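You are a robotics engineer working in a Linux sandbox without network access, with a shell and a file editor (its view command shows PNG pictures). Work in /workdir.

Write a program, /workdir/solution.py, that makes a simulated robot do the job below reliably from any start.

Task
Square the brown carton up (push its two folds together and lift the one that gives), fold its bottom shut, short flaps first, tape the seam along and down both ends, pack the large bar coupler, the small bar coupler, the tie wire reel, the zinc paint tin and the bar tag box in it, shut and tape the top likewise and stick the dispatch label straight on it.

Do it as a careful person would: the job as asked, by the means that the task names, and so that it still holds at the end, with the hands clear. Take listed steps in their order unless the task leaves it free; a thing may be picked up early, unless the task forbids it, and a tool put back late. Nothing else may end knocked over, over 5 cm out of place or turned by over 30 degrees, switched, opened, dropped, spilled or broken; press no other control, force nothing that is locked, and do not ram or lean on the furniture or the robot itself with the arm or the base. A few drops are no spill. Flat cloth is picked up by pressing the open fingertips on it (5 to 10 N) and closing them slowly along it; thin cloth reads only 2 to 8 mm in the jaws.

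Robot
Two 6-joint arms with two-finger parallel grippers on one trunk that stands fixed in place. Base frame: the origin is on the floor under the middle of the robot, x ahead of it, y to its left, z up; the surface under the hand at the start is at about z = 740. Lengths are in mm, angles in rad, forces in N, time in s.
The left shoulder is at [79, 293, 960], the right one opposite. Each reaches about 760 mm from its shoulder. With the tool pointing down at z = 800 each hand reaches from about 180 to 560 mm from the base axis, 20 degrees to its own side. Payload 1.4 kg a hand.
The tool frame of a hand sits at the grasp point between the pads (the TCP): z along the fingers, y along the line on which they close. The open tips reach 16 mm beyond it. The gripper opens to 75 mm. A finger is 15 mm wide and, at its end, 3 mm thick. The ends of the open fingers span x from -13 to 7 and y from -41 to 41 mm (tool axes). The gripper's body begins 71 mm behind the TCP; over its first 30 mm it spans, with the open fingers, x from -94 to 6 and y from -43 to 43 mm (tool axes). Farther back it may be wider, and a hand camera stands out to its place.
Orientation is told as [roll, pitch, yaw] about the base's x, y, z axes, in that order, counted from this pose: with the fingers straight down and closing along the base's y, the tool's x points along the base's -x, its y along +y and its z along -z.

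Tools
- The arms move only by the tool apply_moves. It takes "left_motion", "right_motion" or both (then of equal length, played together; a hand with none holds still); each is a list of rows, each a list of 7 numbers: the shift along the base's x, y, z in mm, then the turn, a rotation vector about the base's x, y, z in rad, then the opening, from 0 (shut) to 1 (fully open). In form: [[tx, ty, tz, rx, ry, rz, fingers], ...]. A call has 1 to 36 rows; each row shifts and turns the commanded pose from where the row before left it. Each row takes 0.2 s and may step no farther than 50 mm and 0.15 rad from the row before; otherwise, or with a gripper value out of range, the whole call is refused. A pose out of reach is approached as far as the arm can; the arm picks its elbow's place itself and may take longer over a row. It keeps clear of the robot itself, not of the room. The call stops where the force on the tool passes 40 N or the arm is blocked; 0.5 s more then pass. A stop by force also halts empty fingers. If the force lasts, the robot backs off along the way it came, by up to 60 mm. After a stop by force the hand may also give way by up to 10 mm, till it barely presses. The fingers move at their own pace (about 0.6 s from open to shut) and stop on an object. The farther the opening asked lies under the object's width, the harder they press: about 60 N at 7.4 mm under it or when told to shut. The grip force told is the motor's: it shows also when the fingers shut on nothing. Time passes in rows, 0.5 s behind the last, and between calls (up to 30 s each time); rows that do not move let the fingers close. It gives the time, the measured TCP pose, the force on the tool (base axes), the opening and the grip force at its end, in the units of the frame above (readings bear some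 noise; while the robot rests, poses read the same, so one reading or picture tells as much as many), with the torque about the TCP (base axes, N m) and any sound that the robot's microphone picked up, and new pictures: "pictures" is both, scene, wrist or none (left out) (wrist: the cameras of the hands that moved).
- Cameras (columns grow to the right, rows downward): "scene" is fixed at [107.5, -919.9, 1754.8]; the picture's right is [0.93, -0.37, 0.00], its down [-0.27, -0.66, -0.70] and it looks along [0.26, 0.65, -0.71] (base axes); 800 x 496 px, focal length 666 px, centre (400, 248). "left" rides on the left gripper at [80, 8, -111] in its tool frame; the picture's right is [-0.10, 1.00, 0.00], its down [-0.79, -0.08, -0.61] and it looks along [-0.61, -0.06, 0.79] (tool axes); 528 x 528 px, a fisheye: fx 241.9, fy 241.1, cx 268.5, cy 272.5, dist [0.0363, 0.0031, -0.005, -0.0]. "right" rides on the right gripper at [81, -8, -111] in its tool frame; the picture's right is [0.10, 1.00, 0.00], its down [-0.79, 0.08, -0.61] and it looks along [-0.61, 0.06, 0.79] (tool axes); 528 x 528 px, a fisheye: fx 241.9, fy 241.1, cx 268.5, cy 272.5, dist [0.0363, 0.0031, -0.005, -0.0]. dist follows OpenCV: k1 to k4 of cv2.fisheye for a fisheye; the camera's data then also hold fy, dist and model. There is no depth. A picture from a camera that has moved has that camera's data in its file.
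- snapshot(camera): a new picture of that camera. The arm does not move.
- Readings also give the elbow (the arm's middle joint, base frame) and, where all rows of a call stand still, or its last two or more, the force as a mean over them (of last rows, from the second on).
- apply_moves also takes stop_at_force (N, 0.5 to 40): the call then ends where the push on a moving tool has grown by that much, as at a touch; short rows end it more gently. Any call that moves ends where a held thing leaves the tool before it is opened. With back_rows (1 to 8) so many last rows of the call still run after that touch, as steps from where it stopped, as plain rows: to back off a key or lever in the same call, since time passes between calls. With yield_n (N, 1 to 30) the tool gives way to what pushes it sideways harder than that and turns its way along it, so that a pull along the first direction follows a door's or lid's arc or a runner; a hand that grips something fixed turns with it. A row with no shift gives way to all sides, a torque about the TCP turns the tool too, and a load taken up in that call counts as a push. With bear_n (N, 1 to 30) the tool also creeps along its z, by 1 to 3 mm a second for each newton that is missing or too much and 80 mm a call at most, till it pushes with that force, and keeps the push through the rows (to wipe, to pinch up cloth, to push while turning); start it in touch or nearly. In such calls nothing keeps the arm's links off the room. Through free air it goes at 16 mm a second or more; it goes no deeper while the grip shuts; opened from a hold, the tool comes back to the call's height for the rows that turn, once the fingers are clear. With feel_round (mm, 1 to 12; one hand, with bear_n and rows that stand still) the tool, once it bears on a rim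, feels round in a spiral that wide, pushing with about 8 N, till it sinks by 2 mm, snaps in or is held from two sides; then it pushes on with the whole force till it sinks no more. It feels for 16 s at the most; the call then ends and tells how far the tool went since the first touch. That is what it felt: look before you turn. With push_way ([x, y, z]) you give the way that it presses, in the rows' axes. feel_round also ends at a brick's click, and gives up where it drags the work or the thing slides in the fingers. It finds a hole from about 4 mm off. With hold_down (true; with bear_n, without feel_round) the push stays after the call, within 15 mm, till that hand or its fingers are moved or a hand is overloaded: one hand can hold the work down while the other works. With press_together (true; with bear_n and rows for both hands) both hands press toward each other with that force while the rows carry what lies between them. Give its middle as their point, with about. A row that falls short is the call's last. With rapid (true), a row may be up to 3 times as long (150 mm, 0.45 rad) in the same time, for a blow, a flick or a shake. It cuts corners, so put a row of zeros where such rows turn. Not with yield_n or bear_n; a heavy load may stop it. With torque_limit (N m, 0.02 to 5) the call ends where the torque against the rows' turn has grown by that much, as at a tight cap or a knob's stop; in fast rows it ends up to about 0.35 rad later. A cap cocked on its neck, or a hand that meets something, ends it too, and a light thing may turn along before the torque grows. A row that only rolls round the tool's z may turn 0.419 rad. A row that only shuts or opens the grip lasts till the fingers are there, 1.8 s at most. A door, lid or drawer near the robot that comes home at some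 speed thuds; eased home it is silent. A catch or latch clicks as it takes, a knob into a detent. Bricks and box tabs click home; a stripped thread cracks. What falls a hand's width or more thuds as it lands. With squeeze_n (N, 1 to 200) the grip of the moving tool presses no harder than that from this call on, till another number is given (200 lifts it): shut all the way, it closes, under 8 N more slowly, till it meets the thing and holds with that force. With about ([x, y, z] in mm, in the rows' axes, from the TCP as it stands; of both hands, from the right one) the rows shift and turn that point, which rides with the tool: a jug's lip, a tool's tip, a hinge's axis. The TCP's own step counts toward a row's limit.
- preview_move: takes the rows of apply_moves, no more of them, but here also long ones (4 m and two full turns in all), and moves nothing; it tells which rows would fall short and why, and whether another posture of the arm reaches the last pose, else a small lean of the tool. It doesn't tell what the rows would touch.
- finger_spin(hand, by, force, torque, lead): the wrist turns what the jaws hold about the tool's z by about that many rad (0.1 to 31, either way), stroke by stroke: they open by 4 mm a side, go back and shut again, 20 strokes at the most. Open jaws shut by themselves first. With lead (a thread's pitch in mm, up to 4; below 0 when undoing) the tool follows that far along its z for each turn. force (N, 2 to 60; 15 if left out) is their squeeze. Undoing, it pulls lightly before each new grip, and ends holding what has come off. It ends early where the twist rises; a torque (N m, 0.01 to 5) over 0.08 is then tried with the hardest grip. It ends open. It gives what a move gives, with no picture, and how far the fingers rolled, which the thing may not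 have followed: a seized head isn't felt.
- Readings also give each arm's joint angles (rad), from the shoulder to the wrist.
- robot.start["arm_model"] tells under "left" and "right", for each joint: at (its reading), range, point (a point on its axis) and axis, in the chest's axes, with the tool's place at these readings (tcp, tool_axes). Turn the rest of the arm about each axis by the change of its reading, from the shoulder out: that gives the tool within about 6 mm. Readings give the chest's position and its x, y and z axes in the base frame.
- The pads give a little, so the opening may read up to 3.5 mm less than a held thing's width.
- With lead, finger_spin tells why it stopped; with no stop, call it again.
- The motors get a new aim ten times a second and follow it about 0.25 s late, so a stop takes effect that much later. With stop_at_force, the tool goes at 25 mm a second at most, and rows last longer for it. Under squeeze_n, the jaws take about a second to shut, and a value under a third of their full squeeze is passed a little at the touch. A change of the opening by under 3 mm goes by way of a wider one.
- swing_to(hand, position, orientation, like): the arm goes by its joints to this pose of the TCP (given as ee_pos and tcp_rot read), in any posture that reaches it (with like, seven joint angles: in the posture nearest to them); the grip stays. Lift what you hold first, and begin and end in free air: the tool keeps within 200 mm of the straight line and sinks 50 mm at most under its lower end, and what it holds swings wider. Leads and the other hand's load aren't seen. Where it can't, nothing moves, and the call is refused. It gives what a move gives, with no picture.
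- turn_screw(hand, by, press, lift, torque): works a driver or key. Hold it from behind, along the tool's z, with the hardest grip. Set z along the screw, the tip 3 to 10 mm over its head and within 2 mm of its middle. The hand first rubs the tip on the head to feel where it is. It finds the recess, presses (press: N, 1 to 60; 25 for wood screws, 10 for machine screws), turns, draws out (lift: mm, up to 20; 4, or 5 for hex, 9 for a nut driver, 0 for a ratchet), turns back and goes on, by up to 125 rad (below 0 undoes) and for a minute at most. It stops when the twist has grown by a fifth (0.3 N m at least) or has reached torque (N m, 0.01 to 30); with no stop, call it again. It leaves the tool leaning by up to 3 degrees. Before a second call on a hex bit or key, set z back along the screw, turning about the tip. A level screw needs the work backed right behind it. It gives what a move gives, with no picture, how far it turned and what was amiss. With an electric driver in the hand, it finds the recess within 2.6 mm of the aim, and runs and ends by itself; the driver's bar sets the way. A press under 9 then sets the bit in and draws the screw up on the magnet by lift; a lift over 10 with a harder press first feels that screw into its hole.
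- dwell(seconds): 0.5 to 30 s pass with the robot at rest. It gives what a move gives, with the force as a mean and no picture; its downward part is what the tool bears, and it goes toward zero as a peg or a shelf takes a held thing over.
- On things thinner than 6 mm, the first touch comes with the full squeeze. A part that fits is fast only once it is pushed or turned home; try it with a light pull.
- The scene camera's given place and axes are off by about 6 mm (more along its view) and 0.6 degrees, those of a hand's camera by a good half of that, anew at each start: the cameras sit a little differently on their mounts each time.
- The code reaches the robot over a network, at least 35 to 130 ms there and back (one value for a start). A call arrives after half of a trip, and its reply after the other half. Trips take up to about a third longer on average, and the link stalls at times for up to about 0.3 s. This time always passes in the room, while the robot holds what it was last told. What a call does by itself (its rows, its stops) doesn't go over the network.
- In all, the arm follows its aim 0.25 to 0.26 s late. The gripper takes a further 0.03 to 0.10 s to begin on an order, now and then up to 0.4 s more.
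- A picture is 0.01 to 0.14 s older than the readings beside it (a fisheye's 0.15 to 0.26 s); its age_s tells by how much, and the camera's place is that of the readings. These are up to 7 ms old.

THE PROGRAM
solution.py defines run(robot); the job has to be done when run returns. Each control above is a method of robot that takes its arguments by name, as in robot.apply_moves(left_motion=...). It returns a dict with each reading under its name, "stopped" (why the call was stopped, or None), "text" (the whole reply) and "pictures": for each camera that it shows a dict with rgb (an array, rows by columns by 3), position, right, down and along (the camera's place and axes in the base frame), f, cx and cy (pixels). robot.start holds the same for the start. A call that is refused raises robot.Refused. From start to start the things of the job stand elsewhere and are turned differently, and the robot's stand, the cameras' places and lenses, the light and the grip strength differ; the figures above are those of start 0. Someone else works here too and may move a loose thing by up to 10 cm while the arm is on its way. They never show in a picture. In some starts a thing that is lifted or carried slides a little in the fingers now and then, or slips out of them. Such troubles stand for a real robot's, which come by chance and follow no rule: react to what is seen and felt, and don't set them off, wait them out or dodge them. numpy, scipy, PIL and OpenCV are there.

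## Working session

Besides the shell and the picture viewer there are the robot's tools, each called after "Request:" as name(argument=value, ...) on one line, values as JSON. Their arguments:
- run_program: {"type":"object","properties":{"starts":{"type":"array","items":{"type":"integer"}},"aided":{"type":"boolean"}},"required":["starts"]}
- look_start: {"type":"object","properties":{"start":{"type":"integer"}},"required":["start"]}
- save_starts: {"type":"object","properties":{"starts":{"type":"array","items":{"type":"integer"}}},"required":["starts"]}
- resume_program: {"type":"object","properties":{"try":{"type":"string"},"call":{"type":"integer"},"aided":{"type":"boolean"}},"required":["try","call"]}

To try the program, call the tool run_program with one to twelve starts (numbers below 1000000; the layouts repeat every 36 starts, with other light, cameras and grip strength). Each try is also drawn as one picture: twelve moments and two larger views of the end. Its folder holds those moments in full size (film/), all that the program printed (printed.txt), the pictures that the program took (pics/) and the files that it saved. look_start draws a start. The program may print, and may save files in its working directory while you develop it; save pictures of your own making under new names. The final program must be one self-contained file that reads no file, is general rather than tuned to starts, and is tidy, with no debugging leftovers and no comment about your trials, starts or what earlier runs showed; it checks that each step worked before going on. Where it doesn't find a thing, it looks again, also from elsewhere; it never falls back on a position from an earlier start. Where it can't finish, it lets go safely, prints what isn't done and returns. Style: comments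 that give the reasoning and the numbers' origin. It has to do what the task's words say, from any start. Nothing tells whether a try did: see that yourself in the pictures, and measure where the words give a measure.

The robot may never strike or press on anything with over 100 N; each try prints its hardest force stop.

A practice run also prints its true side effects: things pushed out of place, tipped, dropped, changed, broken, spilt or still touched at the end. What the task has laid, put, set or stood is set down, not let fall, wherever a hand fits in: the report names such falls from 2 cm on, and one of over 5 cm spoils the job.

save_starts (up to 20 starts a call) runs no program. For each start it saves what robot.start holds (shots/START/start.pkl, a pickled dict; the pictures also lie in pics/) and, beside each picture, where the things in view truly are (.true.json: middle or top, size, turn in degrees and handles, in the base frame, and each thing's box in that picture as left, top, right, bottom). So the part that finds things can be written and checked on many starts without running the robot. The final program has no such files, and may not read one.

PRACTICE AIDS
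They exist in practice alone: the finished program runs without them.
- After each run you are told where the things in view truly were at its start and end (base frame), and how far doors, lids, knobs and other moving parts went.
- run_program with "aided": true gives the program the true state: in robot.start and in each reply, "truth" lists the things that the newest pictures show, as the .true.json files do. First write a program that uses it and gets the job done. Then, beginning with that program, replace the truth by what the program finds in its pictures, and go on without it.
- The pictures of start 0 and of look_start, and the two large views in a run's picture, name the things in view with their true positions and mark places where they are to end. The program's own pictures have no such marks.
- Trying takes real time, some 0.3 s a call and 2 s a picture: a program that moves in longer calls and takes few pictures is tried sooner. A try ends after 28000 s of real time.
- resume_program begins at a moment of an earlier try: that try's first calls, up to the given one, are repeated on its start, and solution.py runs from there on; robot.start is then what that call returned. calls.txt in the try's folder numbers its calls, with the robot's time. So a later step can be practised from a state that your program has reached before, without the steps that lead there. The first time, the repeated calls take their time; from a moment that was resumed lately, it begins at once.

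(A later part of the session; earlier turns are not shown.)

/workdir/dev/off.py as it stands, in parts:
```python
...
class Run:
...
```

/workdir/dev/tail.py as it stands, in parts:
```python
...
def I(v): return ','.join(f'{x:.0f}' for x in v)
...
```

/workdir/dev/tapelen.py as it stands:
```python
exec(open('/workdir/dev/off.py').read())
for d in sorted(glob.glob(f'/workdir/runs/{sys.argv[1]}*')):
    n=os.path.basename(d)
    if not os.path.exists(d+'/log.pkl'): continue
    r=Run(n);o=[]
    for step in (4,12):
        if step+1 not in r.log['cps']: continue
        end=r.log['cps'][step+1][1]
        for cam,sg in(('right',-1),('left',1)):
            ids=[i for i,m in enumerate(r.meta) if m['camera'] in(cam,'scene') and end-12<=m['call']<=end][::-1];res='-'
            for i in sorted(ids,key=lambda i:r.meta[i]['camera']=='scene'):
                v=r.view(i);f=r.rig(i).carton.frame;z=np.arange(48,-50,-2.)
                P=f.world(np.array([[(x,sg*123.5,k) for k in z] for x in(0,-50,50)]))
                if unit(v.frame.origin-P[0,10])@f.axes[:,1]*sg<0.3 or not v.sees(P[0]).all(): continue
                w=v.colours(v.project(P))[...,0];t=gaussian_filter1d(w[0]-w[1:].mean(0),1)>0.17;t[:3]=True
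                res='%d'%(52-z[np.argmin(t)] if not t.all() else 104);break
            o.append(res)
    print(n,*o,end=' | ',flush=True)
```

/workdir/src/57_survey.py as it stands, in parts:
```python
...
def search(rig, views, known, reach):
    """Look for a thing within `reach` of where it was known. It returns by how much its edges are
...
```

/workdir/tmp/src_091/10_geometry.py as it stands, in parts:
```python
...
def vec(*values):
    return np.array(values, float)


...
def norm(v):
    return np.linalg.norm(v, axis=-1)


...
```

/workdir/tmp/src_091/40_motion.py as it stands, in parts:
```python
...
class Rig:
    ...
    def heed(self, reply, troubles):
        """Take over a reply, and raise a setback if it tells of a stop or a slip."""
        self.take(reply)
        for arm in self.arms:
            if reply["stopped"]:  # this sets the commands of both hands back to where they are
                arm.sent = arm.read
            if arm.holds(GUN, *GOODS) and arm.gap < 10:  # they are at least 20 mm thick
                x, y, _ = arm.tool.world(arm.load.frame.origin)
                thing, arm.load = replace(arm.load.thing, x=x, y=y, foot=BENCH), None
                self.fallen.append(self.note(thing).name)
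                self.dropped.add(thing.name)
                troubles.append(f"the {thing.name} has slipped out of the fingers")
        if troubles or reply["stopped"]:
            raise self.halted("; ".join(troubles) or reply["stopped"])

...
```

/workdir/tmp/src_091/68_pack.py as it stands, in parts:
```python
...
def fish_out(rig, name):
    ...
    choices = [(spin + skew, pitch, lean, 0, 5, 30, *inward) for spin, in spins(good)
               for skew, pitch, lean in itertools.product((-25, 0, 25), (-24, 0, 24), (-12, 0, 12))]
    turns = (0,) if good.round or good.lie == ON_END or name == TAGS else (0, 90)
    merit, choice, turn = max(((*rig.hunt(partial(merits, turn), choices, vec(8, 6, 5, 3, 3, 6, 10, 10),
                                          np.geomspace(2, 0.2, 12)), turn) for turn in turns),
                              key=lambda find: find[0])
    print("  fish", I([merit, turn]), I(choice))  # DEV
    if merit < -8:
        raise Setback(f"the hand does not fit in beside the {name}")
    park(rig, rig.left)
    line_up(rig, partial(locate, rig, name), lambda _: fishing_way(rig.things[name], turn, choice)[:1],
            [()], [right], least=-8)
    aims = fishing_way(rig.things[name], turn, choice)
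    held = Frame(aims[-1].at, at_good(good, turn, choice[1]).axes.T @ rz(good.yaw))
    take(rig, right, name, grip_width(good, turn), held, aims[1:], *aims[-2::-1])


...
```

Request:
run_program(starts=[48,49,50,51,53,55,56,57,58,59,60,61], aided=true)

```text
start 48: the program ran to its end; ended at 1068 s after 522 calls; force stops 0; side effects: none; picture: runs/092_start48/film.png
truly, at the start (base frame, mm): brown carton middle [417.0, -211.0, 742.0], turned -59.0 degrees; large bar coupler middle [507.0, 86.0, 756.0], turned 106.0 degrees; brown carton inside top [379.0, -234.0, 828.0], turned -59.0 degrees; small bar coupler middle [515.0, 177.0, 753.0], turned 24.0 degrees; tie wire reel middle [338.0, 209.0, 755.0], turned -10.0 degrees; zinc paint tin middle [373.0, 125.0, 760.0], turned -100.0 degrees; bar tag box middle [627.0, 271.0, 755.0], turned -57.0 degrees; dispatch label middle [615.0, 38.0, 815.0], turned -112.0 degrees; brown carton left bottom flap middle [322.0, -228.0, 749.0], turned to 0.0 degrees (shut 90.0, open 0.0); brown carton front bottom flap middle [337.0, -260.0, 742.0], turned to 0.0 degrees (shut 90.0, open 0.0); brown carton left wall middle [399.0, -181.0, 749.0], turned to 2.0 degrees (shut 90.0, open 0.0); brown carton left top flap middle [476.0, -135.0, 749.0], turned to 0.0 degrees (shut 90.0, open 0.0); brown carton front top flap middle [498.0, -163.0, 742.0], turned to 0.0 degrees (shut 90.0, open 0.0); brown carton back bottom flap middle [425.0, -405.0, 752.0], turned to 0.0 degrees (shut 90.0, open 0.0); brown carton back wall middle [505.0, -357.0, 752.0], turned to 178.0 degrees (shut 90.0, open 0.0); brown carton back top flap middle [585.0, -308.0, 752.0], turned to 0.0 degrees (shut 90.0,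 open 0.0)
truly, at the end (base frame, mm): brown carton middle [548.0, -121.0, 792.0], turned -82.0 degrees; dispatch label middle [422.0, -143.0, 845.0], turned -172.0 degrees; brown carton right top flap middle [472.0, -212.0, 839.0], turned to 89.9 degrees (shut 90.0, open 0.0); brown carton back top flap middle [419.0, -140.0, 843.0], turned to 90.1 degrees (shut 90.0, open 0.0)
truly, parts that move: brown carton left bottom flap turns from 90 (shut) to 0 (open) degrees: 0 at the start, 0 to 163.3 on the way, 89.7 at the end; brown carton front bottom flap turns from 90 (shut) to 0 (open) degrees: 0 at the start, -5.4 to 90.3 on the way, 90 at the end; brown carton left wall turns from 90 (shut) to 0 (open) degrees: 2 at the start, 2 to 135 on the way, 89.5 at the end; brown carton left top flap turns from 90 (shut) to 0 (open) degrees: 0 at the start, 0 to 163.4 on the way, 89.9 at the end; brown carton front top flap turns from 90 (shut) to 0 (open) degrees: 0 at the start, -0.4 to 90.3 on the way, 90.1 at the end; brown carton back bottom flap turns from 90 (shut) to 0 (open) degrees: 0 at the start, -5.9 to 90.3 on the way, 90 at the end; brown carton back wall turns from 90 (shut) to 0 (open) degrees: 178 at the start, 45 to 178 on the way, 90.5 at the end; brown carton back top flap turns from 90 (shut) to 0 (open) degrees: 0 at the start, 0 to 90.3 on the way, 90.1 at the end

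start 49: the program ran to its end; ended at 1073 s after 540 calls; force stops 0; side effects: wk tags was dropped, not set down; bar tag box was let fall 19 cm into its place; picture: runs/092_start49/film.png
truly, at the start (base frame, mm): brown carton middle [517.0, -23.0, 742.0], turned -101.0 degrees; large bar coupler middle [510.0, 200.0, 756.0], turned 27.0 degrees; brown carton inside top [474.0, -15.0, 828.0], turned -101.0 degrees; small bar coupler middle [362.0, 367.0, 753.0], turned 89.0 degrees; tie wire reel middle [454.0, 408.0, 755.0], turned 95.0 degrees; zinc paint tin middle [481.0, 311.0, 760.0], turned -80.0 degrees; bar tag box middle [691.0, 343.0, 755.0], turned -10.0 degrees; dispatch label middle [655.0, 220.0, 815.0], turned -90.0 degrees; brown carton front bottom flap middle [425.0, -6.0, 742.0], turned to 0.0 degrees (shut 90.0, open 0.0); brown carton left bottom flap middle [435.0, 28.0, 749.0], turned to 0.0 degrees (shut 90.0, open 0.0); brown carton back bottom flap middle [394.0, -173.0, 752.0], turned to 0.0 degrees (shut 90.0, open 0.0); brown carton right bottom flap middle [392.0, -208.0, 745.0], turned to -0.0 degrees (shut 90.0, open 0.0); brown carton left wall middle [524.0, 11.0, 749.0], turned to 2.0 degrees (shut 90.0, open 0.0); brown carton back wall middle [486.0, -190.0, 752.0], turned to 178.0 degrees (shut 90.0, open 0.0); brown carton left top flap middle [612.0, -5.0, 749.0], turned to 0.0 degrees (shut 90.0, open 0.0); brown carton front top flap middle [610.0, -40.0, 742.0], turned to 0.0 degrees (shut 90.0, open 0.0)
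truly, at the end (base frame, mm): brown carton middle [539.0, -133.0, 792.0], turned -85.0 degrees; dispatch label middle [409.0, -147.0, 845.0], turned -175.0 degrees; brown carton right top flap middle [459.0, -219.0, 839.0], turned to 89.9 degrees (shut 90.0, open 0.0); brown carton back top flap middle [409.0, -145.0, 843.0], turned to 90.1 degrees (shut 90.0, open 0.0)
truly, parts that move: brown carton front bottom flap turns from 90 (shut) to 0 (open) degrees: 0 at the start, 0 to 90.3 on the way, 90 at the end; brown carton left bottom flap turns from 90 (shut) to 0 (open) degrees: 0 at the start, 0 to 163.6 on the way, 89.7 at the end; brown carton back bottom flap turns from 90 (shut) to 0 (open) degrees: 0 at the start, -1.9 to 90.3 on the way, 90 at the end; brown carton right bottom flap turns from 90 (shut) to 0 (open) degrees: -0 at the start, -0 to 165.4 on the way, 89.7 at the end; brown carton left wall turns from 90 (shut) to 0 (open) degrees: 2 at the start, 2 to 133.1 on the way, 89.4 at the end; brown carton back wall turns from 90 (shut) to 0 (open) degrees: 178 at the start, 46.9 to 178 on the way, 90.6 at the end; brown carton left top flap turns from 90 (shut) to 0 (open) degrees: 0 at the start, 0 to 163.4 on the way, 89.9 at the end; brown carton front top flap turns from 90 (shut) to 0 (open) degrees: 0 at the start, 0 to 90.3 on the way, 90.1 at the end

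start 50: the program ran to its end; ended at 1155 s after 679 calls; force stops 0; side effects: wk tin was dropped, not set down; zinc paint tin was let fall 21 cm into its place; picture: runs/092_start50/film.png
truly, at the start (base frame, mm): brown carton middle [373.0, -39.0, 742.0], turned -92.0 degrees; large bar coupler middle [302.0, 194.0, 756.0], turned 178.0 degrees; brown carton inside top [329.0, -38.0, 828.0], turned -92.0 degrees; small bar coupler middle [373.0, 301.0, 753.0], turned -156.0 degrees; tie wire reel middle [429.0, 221.0, 755.0], turned 177.0 degrees; zinc paint tin middle [364.0, 414.0, 760.0], turned -152.0 degrees; bar tag box middle [488.0, 429.0, 755.0], turned -79.0 degrees; dispatch label middle [538.0, 213.0, 815.0], turned -126.0 degrees; brown carton left bottom flap middle [285.0, -2.0, 749.0], turned to 0.0 degrees (shut 90.0, open 0.0); brown carton front bottom flap middle [280.0, -37.0, 742.0], turned to 0.0 degrees (shut 90.0, open 0.0); brown carton left wall middle [375.0, -4.0, 749.0], turned to 2.0 degrees (shut 90.0, open 0.0); brown carton back bottom flap middle [274.0, -206.0, 752.0], turned to 0.0 degrees (shut 90.0, open 0.0); brown carton left top flap middle [464.0, -7.0, 749.0], turned to 0.0 degrees (shut 90.0, open 0.0); brown carton front top flap middle [467.0, -42.0, 742.0], turned to 0.0 degrees (shut 90.0, open 0.0); brown carton back wall middle [368.0, -209.0, 752.0], turned to 178.0 degrees (shut 90.0, open 0.0); brown carton back top flap middle [462.0, -212.0, 752.0], turned to 0.0 degrees (shut 90.0, open 0.0)
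truly, at the end (base frame, mm): brown carton middle [552.0, -126.0, 792.0], turned -86.0 degrees; large bar coupler middle [461.0, -231.0, 763.0], turned 96.0 degrees; brown carton inside top [465.0, -133.0, 748.0], turned -86.0 degrees; small bar coupler middle [497.0, -111.0, 759.0], turned 5.0 degrees; tie wire reel middle [523.0, -174.0, 762.0], turned 161.0 degrees; zinc paint tin middle [410.0, -183.0, 767.0], turned 165.0 degrees; bar tag box middle [488.0, 429.0, 755.0], turned -79.0 degrees; dispatch label middle [538.0, 213.0, 815.0], turned -126.0 degrees; brown carton right top flap middle [474.0, -255.0, 882.0], turned to 1.4 degrees (shut 90.0, open 0.0); brown carton back top flap middle [379.0, -143.0, 886.0], turned to -0.4 degrees (shut 90.0, open 0.0); brown carton front top flap middle [551.0, -126.0, 886.0], turned to 0.8 degrees (shut 90.0, open 0.0)
truly, parts that move: brown carton left bottom flap turns from 90 (shut) to 0 (open) degrees: 0 at the start, 0 to 163.6 on the way, 89.9 at the end; brown carton front bottom flap turns from 90 (shut) to 0 (open) degrees: 0 at the start, -2.3 to 90.3 on the way, 90.1 at the end; brown carton left wall turns from 90 (shut) to 0 (open) degrees: 2 at the start, 2 to 133 on the way, 88.5 at the end; brown carton back bottom flap turns from 90 (shut) to 0 (open) degrees: 0 at the start, -2.2 to 90.3 on the way, 90 at the end; brown carton left top flap turns from 90 (shut) to 0 (open) degrees: 0 at the start, 0 to 4.4 on the way, 1.4 at the end; brown carton front top flap turns from 90 (shut) to 0 (open) degrees: 0 at the start, 0 to 1 on the way, 0.8 at the end; brown carton back wall turns from 90 (shut) to 0 (open) degrees: 178 at the start, 47 to 178 on the way, 91.5 at the end; brown carton back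 top flap turns from 90 (shut) to 0 (open) degrees: 0 at the start, -0.4 to 1.2 on the way, -0.4 at the end

start 51: the program ran to its end; ended at 1292 s after 637 calls; force stops 0; side effects: wk coupler small was dropped, not set down; small bar coupler was let fall 12 cm into its place; picture: runs/092_start51/film.png
truly, at the start (base frame, mm): brown carton middle [491.0, -132.0, 742.0], turned -95.0 degrees; large bar coupler middle [424.0, 140.0, 756.0], turned -32.0 degrees; brown carton inside top [447.0, -129.0, 828.0], turned -95.0 degrees; small bar coupler middle [558.0, 76.0, 753.0], turned 177.0 degrees; tie wire reel middle [505.0, 217.0, 755.0], turned -89.0 degrees; zinc paint tin middle [557.0, 306.0, 760.0], turned -29.0 degrees; bar tag box middle [555.0, 148.0, 755.0], turned 0.0 degrees; dispatch label middle [655.0, 120.0, 815.0], turned -90.0 degrees; brown carton left bottom flap middle [404.0, -90.0, 749.0], turned to 0.0 degrees (shut 90.0, open 0.0); brown carton front bottom flap middle [397.0, -125.0, 742.0], turned to 0.0 degrees (shut 90.0, open 0.0); brown carton left wall middle [494.0, -97.0, 749.0], turned to 2.0 degrees (shut 90.0, open 0.0); brown carton back bottom flap middle [384.0, -294.0, 752.0], turned to 0.0 degrees (shut 90.0, open 0.0); brown carton right bottom flap middle [385.0, -329.0, 745.0], turned to -0.0 degrees (shut 90.0, open 0.0); brown carton back wall middle [477.0, -302.0, 752.0], turned to 178.0 degrees (shut 90.0, open 0.0); brown carton left top flap middle [584.0, -105.0, 749.0], turned to 0.0 degrees (shut 90.0, open 0.0); brown carton front top flap middle [585.0, -140.0, 742.0], turned to 0.0 degrees (shut 90.0, open 0.0)
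truly, at the end (base frame, mm): brown carton middle [548.0, -136.0, 792.0], turned -85.0 degrees; dispatch label middle [421.0, -150.0, 845.0], turned -175.0 degrees; brown carton right top flap middle [467.0, -222.0, 839.0], turned to 89.9 degrees (shut 90.0, open 0.0); brown carton back top flap middle [418.0, -148.0, 843.0], turned to 90.1 degrees (shut 90.0, open 0.0)
truly, parts that move: brown carton left bottom flap turns from 90 (shut) to 0 (open) degrees: 0 at the start, 0 to 163.1 on the way, 89.7 at the end; brown carton front bottom flap turns from 90 (shut) to 0 (open) degrees: 0 at the start, -4.2 to 90.3 on the way, 90 at the end; brown carton left wall turns from 90 (shut) to 0 (open) degrees: 2 at the start, 2 to 132.7 on the way, 89.6 at the end; brown carton back bottom flap turns from 90 (shut) to 0 (open) degrees: 0 at the start, -3.9 to 90.3 on the way, 90 at the end; brown carton right bottom flap turns from 90 (shut) to 0 (open) degrees: -0 at the start, -0 to 166.8 on the way, 89.7 at the end; brown carton back wall turns from 90 (shut) to 0 (open) degrees: 178 at the start, 47.3 to 178 on the way, 90.4 at the end; brown carton left top flap turns from 90 (shut) to 0 (open) degrees: 0 at the start, 0 to 163.6 on the way, 89.9 at the end; brown carton front top flap turns from 90 (shut) to 0 (open) degrees: 0 at the start, -0.8 to 90.3 on the way, 90.1 at the end

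start 53: the program ran to its end; ended at 1086 s after 530 calls; force stops 0; side effects: wk coupler large was dropped, not set down; large bar coupler was let fall 19 cm into its place; picture: runs/092_start53/film.png
truly, at the start (base frame, mm): brown carton middle [415.0, -38.0, 742.0], turned -90.0 degrees; large bar coupler middle [378.0, 158.0, 756.0], turned 44.0 degrees; brown carton inside top [370.0, -38.0, 828.0], turned -90.0 degrees; small bar coupler middle [351.0, 269.0, 753.0], turned -14.0 degrees; tie wire reel middle [483.0, 128.0, 755.0], turned -96.0 degrees; zinc paint tin middle [517.0, 214.0, 760.0], turned -91.0 degrees; bar tag box middle [624.0, 327.0, 755.0], turned -47.0 degrees; dispatch label middle [609.0, 170.0, 815.0], turned -86.0 degrees; brown carton front bottom flap middle [321.0, -38.0, 742.0], turned to 0.0 degrees (shut 90.0, open 0.0); brown carton left bottom flap middle [325.0, -3.0, 749.0], turned to 0.0 degrees (shut 90.0, open 0.0); brown carton back bottom flap middle [322.0, -208.0, 752.0], turned to 0.0 degrees (shut 90.0, open 0.0); brown carton left wall middle [414.0, -3.0, 749.0], turned to 2.0 degrees (shut 90.0, open 0.0); brown carton back wall middle [415.0, -208.0, 752.0], turned to 178.0 degrees (shut 90.0, open 0.0); brown carton front top flap middle [508.0, -38.0, 742.0], turned to 0.0 degrees (shut 90.0, open 0.0); brown carton left top flap middle [504.0, -2.0, 749.0], turned to 0.0 degrees (shut 90.0, open 0.0); brown carton back top flap middle [509.0, -207.0, 752.0], turned to 0.0 degrees (shut 90.0, open 0.0)
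truly, at the end (base frame, mm): brown carton middle [555.0, -128.0, 792.0], turned -84.0 degrees; dispatch label middle [426.0, -143.0, 845.0], turned -174.0 degrees; brown carton right top flap middle [477.0, -216.0, 839.0], turned to 89.9 degrees (shut 90.0, open 0.0); brown carton back top flap middle [426.0, -143.0, 843.0], turned to 90.1 degrees (shut 90.0, open 0.0)
truly, parts that move: brown carton front bottom flap turns from 90 (shut) to 0 (open) degrees: 0 at the start, -8.3 to 90.4 on the way, 90 at the end; brown carton left bottom flap turns from 90 (shut) to 0 (open) degrees: 0 at the start, 0 to 163.3 on the way, 89.7 at the end; brown carton back bottom flap turns from 90 (shut) to 0 (open) degrees: 0 at the start, -10.5 to 90.4 on the way, 90 at the end; brown carton left wall turns from 90 (shut) to 0 (open) degrees: 2 at the start, 2 to 133.6 on the way, 89.7 at the end; brown carton back wall turns from 90 (shut) to 0 (open) degrees: 178 at the start, 46.4 to 178 on the way, 90.3 at the end; brown carton front top flap turns from 90 (shut) to 0 (open) degrees: 0 at the start, -0.5 to 90.3 on the way, 90 at the end; brown carton left top flap turns from 90 (shut) to 0 (open) degrees: 0 at the start, 0 to 163.6 on the way, 89.9 at the end; brown carton back top flap turns from 90 (shut) to 0 (open) degrees: 0 at the start, -1.2 to 90.3 on the way, 90.1 at the end

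start 55: the program ran to its end; ended at 188 s after 171 calls; force stops 0; side effects: none; picture: runs/092_start55/film.png
truly, at the start (base frame, mm): brown carton middle [443.0, -94.0, 742.0], turned -75.0 degrees; large bar coupler middle [462.0, 94.0, 756.0], turned 111.0 degrees; brown carton inside top [400.0, -106.0, 828.0], turned -75.0 degrees; small bar coupler middle [345.0, 95.0, 753.0], turned 173.0 degrees; tie wire reel middle [476.0, 176.0, 755.0], turned -2.0 degrees; zinc paint tin middle [376.0, 344.0, 760.0], turned 172.0 degrees; bar tag box middle [457.0, 269.0, 755.0], turned 99.0 degrees; dispatch label middle [568.0, 186.0, 815.0], turned -94.0 degrees; brown carton left bottom flap middle [347.0, -84.0, 749.0], turned to 0.0 degrees (shut 90.0, open 0.0); brown carton front bottom flap middle [352.0, -119.0, 742.0], turned to 0.0 degrees (shut 90.0, open 0.0); brown carton left wall middle [433.0, -60.0, 749.0], turned to 2.0 degrees (shut 90.0, open 0.0); brown carton back bottom flap middle [397.0, -283.0, 752.0], turned to 0.0 degrees (shut 90.0, open 0.0); brown carton left top flap middle [520.0, -36.0, 749.0], turned to 0.0 degrees (shut 90.0, open 0.0); brown carton front top flap middle [533.0, -69.0, 742.0], turned to 0.0 degrees (shut 90.0, open 0.0); brown carton back wall middle [488.0, -258.0, 752.0], turned to 178.0 degrees (shut 90.0, open 0.0); brown carton back top flap middle [578.0, -233.0, 752.0], turned to 0.0 degrees (shut 90.0, open 0.0)
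truly, at the end (base frame, mm): brown carton middle [443.0, -94.0, 742.0], turned -75.0 degrees; large bar coupler middle [462.0, 94.0, 756.0], turned 111.0 degrees; brown carton inside top [400.0, -106.0, 828.0], turned -75.0 degrees; small bar coupler middle [345.0, 95.0, 753.0], turned 173.0 degrees; tie wire reel middle [476.0, 176.0, 755.0], turned -2.0 degrees; bar tag box middle [457.0, 269.0, 755.0], turned 99.0 degrees; dispatch label middle [568.0, 186.0, 815.0], turned -94.0 degrees
truly, parts that move: brown carton left bottom flap turns from 90 (shut) to 0 (open) degrees: 0 at the start, 0 to 0 on the way, 0 at the end; brown carton front bottom flap turns from 90 (shut) to 0 (open) degrees: 0 at the start, 0 to 0 on the way, 0 at the end; brown carton left wall turns from 90 (shut) to 0 (open) degrees: 2 at the start, 2 to 2 on the way, 2 at the end; brown carton back bottom flap turns from 90 (shut) to 0 (open) degrees: 0 at the start, 0 to 0 on the way, 0 at the end; brown carton left top flap turns from 90 (shut) to 0 (open) degrees: 0 at the start, 0 to 0 on the way, 0 at the end; brown carton front top flap turns from 90 (shut) to 0 (open) degrees: 0 at the start, 0 to 0 on the way, 0 at the end; brown carton back wall turns from 90 (shut) to 0 (open) degrees: 178 at the start, 178 to 178 on the way, 178 at the end; brown carton back top flap turns from 90 (shut) to 0 (open) degrees: 0 at the start, 0 to 0 on the way, 0 at the end

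start 56: the program ran to its end; ended at 1123 s after 651 calls; force stops 0; side effects: wk reel was dropped, not set down; tie wire reel was let fall 20 cm into its place; picture: runs/092_start56/film.png
truly, at the start (base frame, mm): brown carton middle [407.0, -35.0, 742.0], turned -59.0 degrees; large bar coupler middle [368.0, 233.0, 756.0], turned 10.0 degrees; brown carton inside top [369.0, -58.0, 828.0], turned -59.0 degrees; small bar coupler middle [488.0, 297.0, 753.0], turned -165.0 degrees; tie wire reel middle [453.0, 393.0, 755.0], turned -8.0 degrees; zinc paint tin middle [365.0, 364.0, 760.0], turned -65.0 degrees; bar tag box middle [579.0, 437.0, 755.0], turned 52.0 degrees; dispatch label middle [594.0, 244.0, 815.0], turned -98.0 degrees; brown carton left bottom flap middle [312.0, -51.0, 749.0], turned to 0.0 degrees (shut 90.0, open 0.0); brown carton front bottom flap middle [326.0, -83.0, 742.0], turned to 0.0 degrees (shut 90.0, open 0.0); brown carton left wall middle [389.0, -5.0, 749.0], turned to 2.0 degrees (shut 90.0, open 0.0); brown carton left top flap middle [466.0, 42.0, 749.0], turned to 0.0 degrees (shut 90.0, open 0.0); brown carton back bottom flap middle [414.0, -229.0, 752.0], turned to 0.0 degrees (shut 90.0, open 0.0); brown carton front top flap middle [487.0, 13.0, 742.0], turned to 0.0 degrees (shut 90.0, open 0.0); brown carton back wall middle [494.0, -180.0, 752.0], turned to 178.0 degrees (shut 90.0, open 0.0); label feeder middle [619.0, 241.0, 777.0], turned -98.0 degrees
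truly, at the end (base frame, mm): brown carton middle [573.0, -186.0, 792.0], turned -100.0 degrees; large bar coupler middle [458.0, -264.0, 765.0], turned -97.0 degrees; brown carton inside top [487.0, -172.0, 749.0], turned -100.0 degrees; small bar coupler middle [520.0, -153.0, 760.0], turned -13.0 degrees; tie wire reel middle [537.0, -197.0, 772.0], turned -53.0 degrees; zinc paint tin middle [464.0, -217.0, 769.0], turned -143.0 degrees; bar tag box middle [469.0, -153.0, 762.0], turned 85.0 degrees; dispatch label middle [594.0, 244.0, 815.0], turned -98.0 degrees; brown carton right top flap middle [468.0, -294.0, 884.0], turned to -1.2 degrees (shut 90.0, open 0.0); brown carton back top flap middle [419.0, -161.0, 886.0], turned to 21.4 degrees (shut 90.0, open 0.0); brown carton front top flap middle [584.0, -188.0, 885.0], turned to -13.3 degrees (shut 90.0, open 0.0)
truly, parts that move: brown carton left bottom flap turns from 90 (shut) to 0 (open) degrees: 0 at the start, 0 to 164.3 on the way, 89.7 at the end; brown carton front bottom flap turns from 90 (shut) to 0 (open) degrees: 0 at the start, 0 to 90.3 on the way, 89 at the end; brown carton left wall turns from 90 (shut) to 0 (open) degrees: 2 at the start, 2 to 134.5 on the way, 89.5 at the end; brown carton left top flap turns from 90 (shut) to 0 (open) degrees: 0 at the start, -1.5 to 5.7 on the way, 1.5 at the end; brown carton back bottom flap turns from 90 (shut) to 0 (open) degrees: 0 at the start, 0 to 90.3 on the way, 89.5 at the end; brown carton front top flap turns from 90 (shut) to 0 (open) degrees: 0 at the start, -26.6 to 1.1 on the way, -13.3 at the end; brown carton back wall turns from 90 (shut) to 0 (open) degrees: 178 at the start, 45.5 to 178 on the way, 90.5 at the end;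 brown carton back top flap turns from 90 (shut) to 0 (open) degrees: 0 at the start, -1.5 to 28.4 on the way, 21.4 at the end

start 57: the program ran to its end; ended at 1248 s after 639 calls; force stops 0; side effects: wk tags was dropped, not set down; bar tag box was let fall 11 cm into its place; picture: runs/092_start57/film.png
truly, at the start (base frame, mm): brown carton middle [460.0, -145.0, 742.0], turned -90.0 degrees; large bar coupler middle [342.0, 81.0, 756.0], turned -57.0 degrees; brown carton inside top [415.0, -145.0, 828.0], turned -90.0 degrees; small bar coupler middle [526.0, 136.0, 753.0], turned -130.0 degrees; tie wire reel middle [451.0, 119.0, 755.0], turned -91.0 degrees; zinc paint tin middle [421.0, 209.0, 760.0], turned -17.0 degrees; bar tag box middle [527.0, 251.0, 755.0], turned -142.0 degrees; dispatch label middle [605.0, 70.0, 815.0], turned -90.0 degrees; brown carton left bottom flap middle [370.0, -110.0, 749.0], turned to 0.0 degrees (shut 90.0, open 0.0); brown carton front bottom flap middle [366.0, -145.0, 742.0], turned to 0.0 degrees (shut 90.0, open 0.0); brown carton left wall middle [460.0, -110.0, 749.0], turned to 2.0 degrees (shut 90.0, open 0.0); brown carton back bottom flap middle [366.0, -315.0, 752.0], turned to 0.0 degrees (shut 90.0, open 0.0); brown carton left top flap middle [550.0, -110.0, 749.0], turned to 0.0 degrees (shut 90.0, open 0.0); brown carton back wall middle [460.0, -315.0, 752.0], turned to 178.0 degrees (shut 90.0, open 0.0); brown carton front top flap middle [554.0, -145.0, 742.0], turned to 0.0 degrees (shut 90.0, open 0.0); brown carton back top flap middle [554.0, -315.0, 752.0], turned to 0.0 degrees (shut 90.0, open 0.0)
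truly, at the end (base frame, mm): brown carton middle [544.0, -122.0, 792.0], turned -82.0 degrees; dispatch label middle [416.0, -139.0, 845.0], turned -172.0 degrees; brown carton right top flap middle [468.0, -213.0, 839.0], turned to 89.8 degrees (shut 90.0, open 0.0); brown carton back top flap middle [414.0, -141.0, 843.0], turned to 90.1 degrees (shut 90.0, open 0.0)
truly, parts that move: brown carton left bottom flap turns from 90 (shut) to 0 (open) degrees: 0 at the start, 0 to 163 on the way, 89.7 at the end; brown carton front bottom flap turns from 90 (shut) to 0 (open) degrees: 0 at the start, -6.2 to 90.3 on the way, 90 at the end; brown carton left wall turns from 90 (shut) to 0 (open) degrees: 2 at the start, 2 to 134.5 on the way, 89.4 at the end; brown carton back bottom flap turns from 90 (shut) to 0 (open) degrees: 0 at the start, -6.9 to 90.3 on the way, 90 at the end; brown carton left top flap turns from 90 (shut) to 0 (open) degrees: 0 at the start, 0 to 163.2 on the way, 89.9 at the end; brown carton back wall turns from 90 (shut) to 0 (open) degrees: 178 at the start, 45.5 to 178 on the way, 90.6 at the end; brown carton front top flap turns from 90 (shut) to 0 (open) degrees: 0 at the start, -0.3 to 90.3 on the way, 90.1 at the end; brown carton back top flap turns from 90 (shut) to 0 (open) degrees: 0 at the start, -0.2 to 90.3 on the way, 90.1 at the end

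start 58: the program ran to its end; ended at 1371 s after 710 calls; force stops 0; side effects: wk tin was dropped, not set down; zinc paint tin was let fall 16 cm into its place; picture: runs/092_start58/film.png
truly, at the start (base frame, mm): brown carton middle [392.0, -128.0, 742.0], turned -96.0 degrees; large bar coupler middle [278.0, 78.0, 756.0], turned 121.0 degrees; brown carton inside top [347.0, -123.0, 828.0], turned -96.0 degrees; small bar coupler middle [362.0, 233.0, 753.0], turned 155.0 degrees; tie wire reel middle [443.0, 173.0, 755.0], turned 92.0 degrees; zinc paint tin middle [652.0, 246.0, 760.0], turned 108.0 degrees; bar tag box middle [276.0, 245.0, 755.0], turned -96.0 degrees; dispatch label middle [550.0, 112.0, 815.0], turned -122.0 degrees; brown carton left bottom flap middle [306.0, -84.0, 749.0], turned to 0.0 degrees (shut 90.0, open 0.0); brown carton front bottom flap middle [298.0, -118.0, 742.0], turned to 0.0 degrees (shut 90.0, open 0.0); brown carton left wall middle [395.0, -93.0, 749.0], turned to 2.0 degrees (shut 90.0, open 0.0); brown carton left top flap middle [485.0, -102.0, 749.0], turned to 0.0 degrees (shut 90.0, open 0.0); brown carton front top flap middle [485.0, -137.0, 742.0], turned to 0.0 degrees (shut 90.0, open 0.0); brown carton back bottom flap middle [281.0, -287.0, 752.0], turned to 0.0 degrees (shut 90.0, open 0.0); label feeder middle [572.0, 99.0, 777.0], turned -122.0 degrees; brown carton back wall middle [374.0, -297.0, 752.0], turned to 178.0 degrees (shut 90.0, open 0.0)
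truly, at the end (base frame, mm): brown carton middle [544.0, -127.0, 792.0], turned -83.0 degrees; dispatch label middle [415.0, -146.0, 845.0], turned -172.0 degrees; brown carton right top flap middle [466.0, -216.0, 839.0], turned to 89.9 degrees (shut 90.0, open 0.0); brown carton back top flap middle [414.0, -144.0, 843.0], turned to 90.2 degrees (shut 90.0, open 0.0); brown carton front top flap middle [501.0, -132.0, 843.0], turned to 90.0 degrees (shut 90.0, open 0.0)
truly, parts that move: brown carton left bottom flap turns from 90 (shut) to 0 (open) degrees: 0 at the start, 0 to 164.3 on the way, 89.7 at the end; brown carton front bottom flap turns from 90 (shut) to 0 (open) degrees: 0 at the start, -1.4 to 90.3 on the way, 90 at the end; brown carton left wall turns from 90 (shut) to 0 (open) degrees: 2 at the start, 2 to 133.8 on the way, 89.4 at the end; brown carton left top flap turns from 90 (shut) to 0 (open) degrees: 0 at the start, 0 to 164.5 on the way, 89.9 at the end; brown carton front top flap turns from 90 (shut) to 0 (open) degrees: 0 at the start, 0 to 90.2 on the way, 90 at the end; brown carton back bottom flap turns from 90 (shut) to 0 (open) degrees: 0 at the start, -1.6 to 90.3 on the way, 90 at the end; brown carton back wall turns from 90 (shut) to 0 (open) degrees: 178 at the start, 46.2 to 178 on the way, 90.6 at the end; brown carton back top flap turns from 90 (shut) to 0 (open) degrees: 0 at the start, -2.7 to 90.3 on the way, 90.2 at the end

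start 59: the program ran to its end; ended at 1162 s after 583 calls; force stops 0; side effects: wk coupler small was dropped, not set down; small bar coupler was let fall 12 cm into its place; picture: runs/092_start59/film.png
truly, at the start (base frame, mm): large bar coupler middle [363.0, 290.0, 756.0], turned -2.0 degrees; brown carton inside top [394.0, -93.0, 828.0], turned -108.0 degrees; small bar coupler middle [371.0, 204.0, 753.0], turned -13.0 degrees; tie wire reel middle [549.0, 304.0, 755.0], turned -103.0 degrees; zinc paint tin middle [324.0, 113.0, 760.0], turned -78.0 degrees; bar tag box middle [283.0, 261.0, 755.0], turned -114.0 degrees; dispatch label middle [553.0, 120.0, 815.0], turned -101.0 degrees; brown carton left bottom flap middle [362.0, -46.0, 749.0], turned to 0.0 degrees (shut 90.0, open 0.0); brown carton front bottom flap middle [347.0, -78.0, 742.0], turned to 0.0 degrees (shut 90.0, open 0.0); brown carton left wall middle [448.0, -74.0, 749.0], turned to 2.0 degrees (shut 90.0, open 0.0); brown carton back bottom flap middle [295.0, -240.0, 752.0], turned to 0.0 degrees (shut 90.0, open 0.0); brown carton back wall middle [384.0, -269.0, 752.0], turned to 178.0 degrees (shut 90.0, open 0.0); brown carton left top flap middle [533.0, -101.0, 749.0], turned to 0.0 degrees (shut 90.0, open 0.0); brown carton front top flap middle [526.0, -136.0, 742.0], turned to 0.0 degrees (shut 90.0, open 0.0); label feeder middle [578.0, 115.0, 777.0], turned -101.0 degrees; brown carton back top flap middle [474.0, -298.0, 752.0], turned to 0.0 degrees (shut 90.0, open 0.0)
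truly, at the end (base frame, mm): brown carton middle [551.0, -126.0, 792.0], turned -84.0 degrees; dispatch label middle [424.0, -144.0, 845.0], turned -174.0 degrees; brown carton right top flap middle [473.0, -214.0, 839.0], turned to 89.9 degrees (shut 90.0, open 0.0); brown carton back top flap middle [421.0, -141.0, 843.0], turned to 90.1 degrees (shut 90.0, open 0.0)
truly, parts that move: brown carton left bottom flap turns from 90 (shut) to 0 (open) degrees: 0 at the start, 0 to 164.3 on the way, 89.7 at the end; brown carton front bottom flap turns from 90 (shut) to 0 (open) degrees: 0 at the start, -1.3 to 90.3 on the way, 90 at the end; brown carton left wall turns from 90 (shut) to 0 (open) degrees: 2 at the start, 2 to 133.9 on the way, 89.6 at the end; brown carton back bottom flap turns from 90 (shut) to 0 (open) degrees: 0 at the start, -0.2 to 90.3 on the way, 90 at the end; brown carton back wall turns from 90 (shut) to 0 (open) degrees: 178 at the start, 46.1 to 178 on the way, 90.4 at the end; brown carton left top flap turns from 90 (shut) to 0 (open) degrees: 0 at the start, 0 to 163.5 on the way, 89.9 at the end; brown carton front top flap turns from 90 (shut) to 0 (open) degrees: 0 at the start, -0.4 to 90.3 on the way, 90 at the end; brown carton back top flap turns from 90 (shut) to 0 (open) degrees: 0 at the start, 0 to 90.3 on the way, 90.1 at the end

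start 60: the program ran to its end; ended at 1127 s after 557 calls; force stops 0; side effects: wk reel was dropped, not set down; tie wire reel was let fall 11 cm into its place; picture: runs/092_start60/film.png
truly, at the start (base frame, mm): brown carton middle [446.0, -144.0, 742.0], turned -69.0 degrees; large bar coupler middle [383.0, 50.0, 756.0], turned 156.0 degrees; brown carton inside top [405.0, -160.0, 828.0], turned -69.0 degrees; small bar coupler middle [410.0, 164.0, 753.0], turned -154.0 degrees; tie wire reel middle [460.0, 323.0, 755.0], turned -133.0 degrees; zinc paint tin middle [521.0, 208.0, 760.0], turned -82.0 degrees; bar tag box middle [527.0, 113.0, 755.0], turned 89.0 degrees; dispatch label middle [700.0, 145.0, 815.0], turned -111.0 degrees; brown carton left bottom flap middle [350.0, -144.0, 749.0], turned to 0.0 degrees (shut 90.0, open 0.0); brown carton front bottom flap middle [359.0, -178.0, 742.0], turned to 0.0 degrees (shut 90.0, open 0.0); brown carton left wall middle [433.0, -111.0, 749.0], turned to 2.0 degrees (shut 90.0, open 0.0); brown carton left top flap middle [517.0, -78.0, 749.0], turned to 0.0 degrees (shut 90.0, open 0.0); brown carton front top flap middle [534.0, -110.0, 742.0], turned to 0.0 degrees (shut 90.0, open 0.0); brown carton back bottom flap middle [421.0, -336.0, 752.0], turned to 0.0 degrees (shut 90.0, open 0.0); brown carton back wall middle [508.0, -302.0, 752.0], turned to 178.0 degrees (shut 90.0, open 0.0); brown carton back top flap middle [595.0, -268.0, 752.0], turned to 0.0 degrees (shut 90.0, open 0.0)
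truly, at the end (base frame, mm): brown carton middle [554.0, -134.0, 792.0], turned -85.0 degrees; dispatch label middle [429.0, -143.0, 845.0], turned -175.0 degrees; brown carton right top flap middle [474.0, -219.0, 839.0], turned to 89.8 degrees (shut 90.0, open 0.0); brown carton back top flap middle [424.0, -143.0, 843.0], turned to 90.1 degrees (shut 90.0, open 0.0)
truly, parts that move: brown carton left bottom flap turns from 90 (shut) to 0 (open) degrees: 0 at the start, 0 to 164.5 on the way, 89.7 at the end; brown carton front bottom flap turns from 90 (shut) to 0 (open) degrees: 0 at the start, -2.1 to 90.3 on the way, 90 at the end; brown carton left wall turns from 90 (shut) to 0 (open) degrees: 2 at the start, 2 to 135 on the way, 90.2 at the end; brown carton left top flap turns from 90 (shut) to 0 (open) degrees: 0 at the start, 0 to 139.2 on the way, 89.9 at the end; brown carton front top flap turns from 90 (shut) to 0 (open) degrees: 0 at the start, -0.3 to 90.3 on the way, 90.1 at the end; brown carton back bottom flap turns from 90 (shut) to 0 (open) degrees: 0 at the start, -2.6 to 90.3 on the way, 90 at the end; brown carton back wall turns from 90 (shut) to 0 (open) degrees: 178 at the start, 45 to 178 on the way, 89.8 at the end; brown carton back top flap turns from 90 (shut) to 0 (open) degrees: 0 at the start, -1.8 to 90.3 on the way, 90.1 at the end

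start 61: the program ran to its end; ended at 1560 s after 829 calls; force stops 0; side effects: wk tin was dropped, not set down; zinc paint tin was let fall 19 cm into its place; picture: runs/092_start61/film.png
truly, at the start (base frame, mm): brown carton middle [461.0, -150.0, 742.0], turned -108.0 degrees; large bar coupler middle [312.0, 76.0, 756.0], turned -177.0 degrees; brown carton inside top [418.0, -136.0, 828.0], turned -108.0 degrees; small bar coupler middle [373.0, 93.0, 753.0], turned -178.0 degrees; tie wire reel middle [507.0, 42.0, 755.0], turned 3.0 degrees; zinc paint tin middle [386.0, 228.0, 760.0], turned -142.0 degrees; bar tag box middle [495.0, 199.0, 755.0], turned 13.0 degrees; dispatch label middle [636.0, 114.0, 815.0], turned -94.0 degrees; brown carton front bottom flap middle [371.0, -121.0, 742.0], turned to 0.0 degrees (shut 90.0, open 0.0); brown carton back bottom flap middle [320.0, -283.0, 752.0], turned to 0.0 degrees (shut 90.0, open 0.0); brown carton left bottom flap middle [386.0, -89.0, 749.0], turned to 0.0 degrees (shut 90.0, open 0.0); brown carton back wall middle [409.0, -312.0, 752.0], turned to 178.0 degrees (shut 90.0, open 0.0); brown carton left wall middle [471.0, -116.0, 749.0], turned to 2.0 degrees (shut 90.0, open 0.0); brown carton right bottom flap middle [313.0, -318.0, 745.0], turned to -0.0 degrees (shut 90.0, open 0.0); brown carton right wall middle [398.0, -345.0, 745.0], turned to 2.0 degrees (shut 90.0, open 0.0); brown carton front top flap middle [550.0, -178.0, 742.0], turned to 0.0 degrees (shut 90.0, open 0.0)
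truly, at the end (base frame, mm): brown carton middle [549.0, -129.0, 792.0], turned -83.0 degrees; dispatch label middle [419.0, -147.0, 845.0], turned -174.0 degrees; brown carton right top flap middle [471.0, -218.0, 839.0], turned to 89.8 degrees (shut 90.0, open 0.0); brown carton back top flap middle [419.0, -145.0, 843.0], turned to 90.1 degrees (shut 90.0, open 0.0)
truly, parts that move: brown carton front bottom flap turns from 90 (shut) to 0 (open) degrees: 0 at the start, -1.1 to 90.3 on the way, 90 at the end; brown carton back bottom flap turns from 90 (shut) to 0 (open) degrees: 0 at the start, -0.4 to 90.3 on the way, 90 at the end; brown carton left bottom flap turns from 90 (shut) to 0 (open) degrees: 0 at the start, 0 to 163.9 on the way, 89.7 at the end; brown carton back wall turns from 90 (shut) to 0 (open) degrees: 178 at the start, 45.5 to 178 on the way, 90.4 at the end; brown carton left wall turns from 90 (shut) to 0 (open) degrees: 2 at the start, 2 to 134.5 on the way, 89.6 at the end; brown carton right bottom flap turns from 90 (shut) to 0 (open) degrees: -0 at the start, -0 to 167.7 on the way, 89.7 at the end; brown carton right wall turns from 90 (shut) to 0 (open) degrees: 2 at the start, 2 to 134.5 on the way, 89.6 at the end; brown carton front top flap turns from 90 (shut) to 0 (open) degrees: 0 at the start, -1.3 to 90.3 on the way, 90.1 at the end
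```

```bash
cd /workdir; for d in runs/092_*; do echo "# $d"; grep -E "HOOK|SETBACK|GAVE|ALL DONE|  fish|stays" $d/out.txt | sed "s/\['.*//" | cut -c1-110 | uniq | tr '\n' '|' | sed 's/SETBACK//g; s/has slipped out of the fingers/slip/g; s/the hand does not fit in beside the/nofit/g'| cut -c1-900; echo; done; python3 dev/tapelen.py 092
```

```text
# runs/092_start48
HOOK drop tie wire reel 2| 276 the tie wire reel slip |  fish 5,0 131,27,-4,-1,9,35,-6,17|ALL DONE|

# runs/092_start49
HOOK drop bar tag box 0| 342 the bar tag box slip |  fish 4,0 15,15,15,-5,9,27,19,-8|ALL DONE|

# runs/092_start50
HOOK drop zinc paint tin 0| 297 the zinc paint tin slip |  fish 7,0 4,3,-7,-2,11,45,26,29| 335 a finger has come down on the zinc paint tin |  fish 6,0 7,4,-9,-4,8,35,18,19| 369 a finger has come down on the zinc paint tin | 442 the right hand has no room (-212 mm at best) | 470 the thing does not stay in its place | 539 a finger has come down on the zinc paint tin | 603 the right hand has no room (-4 mm at best) | 673 a finger has come down on the zinc paint tin |GAVE UP pack the zinc paint tin|

# runs/092_start51
HOOK drop small bar coupler 2| 287 the small bar coupler slip |  fish -1,0 3,-11,-9,3,3,46,-58,-1| 321 the fingers have missed the small bar coupler |  fish 4,0 23,5,-15,2,5,29,-19,-9|ALL DONE|

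# runs/092_start53
HOOK drop large bar coupler 0| 213 the large bar coupler slip |  fish 7,0 174,18,-11,5,13,34,-6,17|ALL DONE|

# runs/092_start55
 16 the views of the carton do not agree | 37 the views of the carton do not agree | 58 the views of the carton do not agree | 80 the views of the carton do not agree | 101 the views of the carton do not agree | 122 the views of the carton do not agree | 143 the views of the carton do not agree | 165 the views of the carton do not agree |GAVE UP find the things|

# runs/092_start56
HOOK drop tie wire reel 0| 287 the tie wire reel slip |  fish 3,0 70,22,-7,6,5,26,-9,13| 333 the thing does not stay in its place |  fish -0,0 25,-19,-6,2,13,57,-43,38| 349 a finger has come down on the tie wire reel |  fish 3,90 -12,27,2,2,10,27,-7,-12| 380 a finger has come down on the tie wire reel |  fish 3,90 -13,28,2,3,7,39,-5,7| 413 a finger has come down on the tie wire reel |  fish 5,0 90,22,-6,2,9,22,-2,7| 445 stopped in row 13 (right hand): the arm was blocked (hand on something outside); the commanded pos|The tie wire reel stays in the carton as it has fallen.| 583 the left hand has no room (-273 mm at best) | 592 the left hand has no room (-289 mm at best) | 601 the left hand has no room (-300 mm at best) | 610 the left hand has no room (-299 mm at best) | 619 the left hand has no room (-331 mm at best) | 628 the left hand has no room (-326 mm at best) | 637 the left hand ha

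# runs/092_start57
 204 the large bar coupler slip | 306 the tie wire reel slip | 353 the tie wire reel slip |HOOK drop bar tag box 2| 460 the bar tag box slip |  fish 3,0 3,4,3,-3,9,16,19,-8|ALL DONE|

# runs/092_start58
HOOK drop zinc paint tin 1| 296 the zinc paint tin slip |  fish 7,0 288,1,3,-1,16,23,31,27| 330 a finger has come down on the zinc paint tin |  fish 7,0 297,2,-2,-6,9,23,28,25| 367 a finger has come down on the zinc paint tin |  fish 7,0 286,2,-2,5,13,36,19,6| 405 a finger has come down on the zinc paint tin |  fish 7,0 297,3,-3,1,5,28,18,13| 439 a finger has come down on the zinc paint tin |  fish 7,0 286,3,-0,3,15,29,19,-2| 476 a finger has come down on the zinc paint tin |The zinc paint tin stays in the carton as it has fallen.| 518 the fingers have missed the bar tag box |ALL DONE|

# runs/092_start59
 234 the small bar coupler slip |HOOK drop small bar coupler 2| 269 the small bar coupler slip |  fish 5,0 3,-3,-15,5,-3,25,-24,-0| 304 the small bar coupler slip | 391 the zinc paint tin has come down on something |ALL DONE|

# runs/092_start60
HOOK drop tie wire reel 2| 287 the tie wire reel slip |  fish 5,0 135,16,-6,-1,8,45,-2,22|ALL DONE|

# runs/092_start61
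HOOK drop zinc paint tin 0| 317 the zinc paint tin slip |  fish 7,90 180,3,2,5,-3,41,15,2| 361 a finger has come down on the zinc paint tin |  fish 7,90 179,4,1,4,9,27,7,-24| 395 a finger has come down on the zinc paint tin |  fish 7,90 180,3,2,3,-1,42,22,3| 434 a finger has come down on the zinc paint tin |  fish 7,90 182,3,-1,3,9,33,10,-27| 496 a finger has come down on the zinc paint tin |  fish 7,90 179,1,0,4,0,33,18,-7| 542 a finger has come down on the zinc paint tin |The zinc paint tin stays in the carton as it has fallen.| 590 the bar tag box slip | 689 the tape gun slip |ALL DONE|

092_start48 62 62 104 104 | 092_start49 62 60 104 104 | 092_start50 62 62 | 092_start51 62 62 104 104 | 092_start53 62 62 104 104 | 092_start55 | 092_start56 64 62 | 092_start57 62 58 104 104 | 092_start58 60 62 104 104 | 092_start59 62 64 104 104 | 092_start60 62 62 104 104 | 092_start61 62 64 104 104 | 
```

```bash
cd /workdir && cat > tmp/chk8.py <<'E'
exec(open('/workdir/dev/off.py').read())
for d in sorted(glob.glob('/workdir/runs/092_*')):
    n=os.path.basename(d);r=Run(n);txt=open(d+'/out.txt').read()
    m=re.search(r'HOOK drop (.*) \d\n(?s:.*?)SETBACK (\d+)',txt)
    if not m: continue
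    name,call=m[1],int(m[2]);last=None;o=[]
    for v in r.meta:
        t=v['truth'].get(name)
        if t and t['call']>=call and t['centre'][2]<800:
            s=I(t['centre'])+'/%.0f'%t.get('tilt',-1)
            if last is None or norm(vec(*t['centre'])-last)>4: o.append(f"{t['call']}:{s}");last=vec(*t['centre'])
    print(n[9:],name,*o)
E
python3 tmp/chk8.py; grep -A8 "HOOK" runs/092_start48/out.txt | cut -c1-200;  grep -A6 "HOOK" runs/092_start60/out.txt | cut -c1-200; grep -B3 "SETBACK 234" runs/092_start59/out.txt | cut -c1-250; head -12 runs/092_start55/out.txt | cut -c1-250
```

```text
48 tie wire reel 277:504,-173,762/0 324:324,43,755/0 337:514,-167,762/0 416:518,-170,762/0
49 bar tag box 343:441,-118,769/91 381:371,119,755/0 393:377,74,755/0 405:430,-129,761/3
50 zinc paint tin 298:410,-183,767/0
51 small bar coupler 288:516,-127,758/152 322:543,-124,756/120 362:401,68,753/120 388:493,-118,759/120
53 large bar coupler 214:504,-234,778/89 253:348,103,770/90 266:467,-236,777/90
56 tie wire reel 288:519,-148,773/141 350:549,-161,774/139 356:567,-172,772/141 381:578,-171,772/141 414:591,-170,776/136 420:582,-158,772/142 481:521,-149,772/142 556:527,-170,772/144 560:531,-173,772/144 573:533,-192,772/144 577:537,-197,772/145
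57 bar tag box 461:437,-119,761/4 499:363,100,755/0 511:435,-123,761/4
58 zinc paint tin 297:404,-165,766/5
59 small bar coupler 270:499,-121,757/180 305:273,21,753/180 345:490,-116,758/175 377:497,-114,758/176 480:498,-118,758/176
60 tie wire reel 288:503,-165,761/6 331:390,112,755/0 347:520,-177,762/0 429:525,-179,762/0
61 zinc paint tin 318:402,-142,770/90 627:398,-147,769/90
HOOK drop tie wire reel 2
   ** 275  {'heard': 'thud'}
pack the tie wire reel: the tie wire reel has slipped out of the fingers
SETBACK 276 the tie wire reel has slipped out of the fingers ['pack:3017', 'put:3389', 'grip:844', 'send:792', 'heed:809']
 276  l at 390,290,1241 lag 0,0,0 0,0,0 F 0,-0,0 gap 0.0
 276  r at 511,-177,881 lag 0,0,0 0,0,0 F 0,0,-1 gap 0.0
      truth 459,-130,8,90 bbf=90? fbf=90 lbf=90? rbf=90 btf=1 ftf=1 ltf=1 rtf=2 bw=92 lw=88? rw=88
  match 0.81 0.86 252 457,-136,8,90,0,0
  search bar tag box 0 740 0.82 627,265 -> 0.97 628,266,-57 true 627,271,755
HOOK drop tie wire reel 2
pack the tie wire reel: the tie wire reel has slipped out of the fingers
SETBACK 287 the tie wire reel has slipped out of the fingers ['pack:3017', 'put:3389', 'grip:844', 'send:792', 'heed:809']
 287  l at 390,290,1238 lag 0,0,0 0,0,0 F -0,0,0 gap 0.0
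 287  r at 513,-174,882 lag 0,0,0 0,0,0 F 0,1,-1 gap 0.0
      truth 463,-141,5,90 bbf=90 fbf=90 lbf=90? rbf=90 btf=1 ftf=1 ltf=1 rtf=2 bw=91 lw=89? rw=89
  match 0.82 0.71 203 459,-134,3,90,2,0
  grasp small bar coupler 29.4 of 30
   ** 234 stopped in row 7 (right hand): the held thing left the tool; the commanded pose is now the measured one {'stopped in row 7 (right hand)': 'the held thing left the tool; the commanded pose is now the measured one'}
pack the small bar coupler: the small bar coupler has slipped out of the fingers
SETBACK 234 the small bar coupler has slipped out of the fingers ['pack:3012', 'take_up:2952', 'fetch:2787', 'take:1785', '_move2:3335', 'move:838', '_play2:3328', 'play:766', 'send:792', 'heed:809']
== 0 find the things call 0 t 0.0 pics 0 cpu 1 wall 0
find the things: the views of the carton do not agree
SETBACK 16 the views of the carton do not agree ['survey:1731', 'calibrate:1477']
 16  l at 386,-33,950 lag 1,-10,6 -3,-2,-1 F -2,3,-2 gap 0.0
 16  r at 250,-413,921 lag -1,-0,0 0,0,-0 F -0,-1,1 gap 0.0
      truth 527,-72,15,0 bbf=0 fbf=0 lbf=0 rbf=-0 btf=0? ftf=0 ltf=0 bw=178 lw=2 rw=2?
find the things: the views of the carton do not agree
SETBACK 37 the views of the carton do not agree ['survey:1731', 'calibrate:1477']
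 37  l at 368,132,895 lag -2,1,-2 -0,0,-0 F -2,-1,0 gap 0.0
 37  r at 332,-289,916 lag 2,1,2 0,-1,0 F 1,-0,1 gap 0.0
      truth 527,-72,15,0 bbf=0 fbf=0 lbf=0 rbf=-0? btf=0? ftf=0? ltf=0 bw=178 lw=2 rw=2?
find the things: the views of the carton do not agree
```

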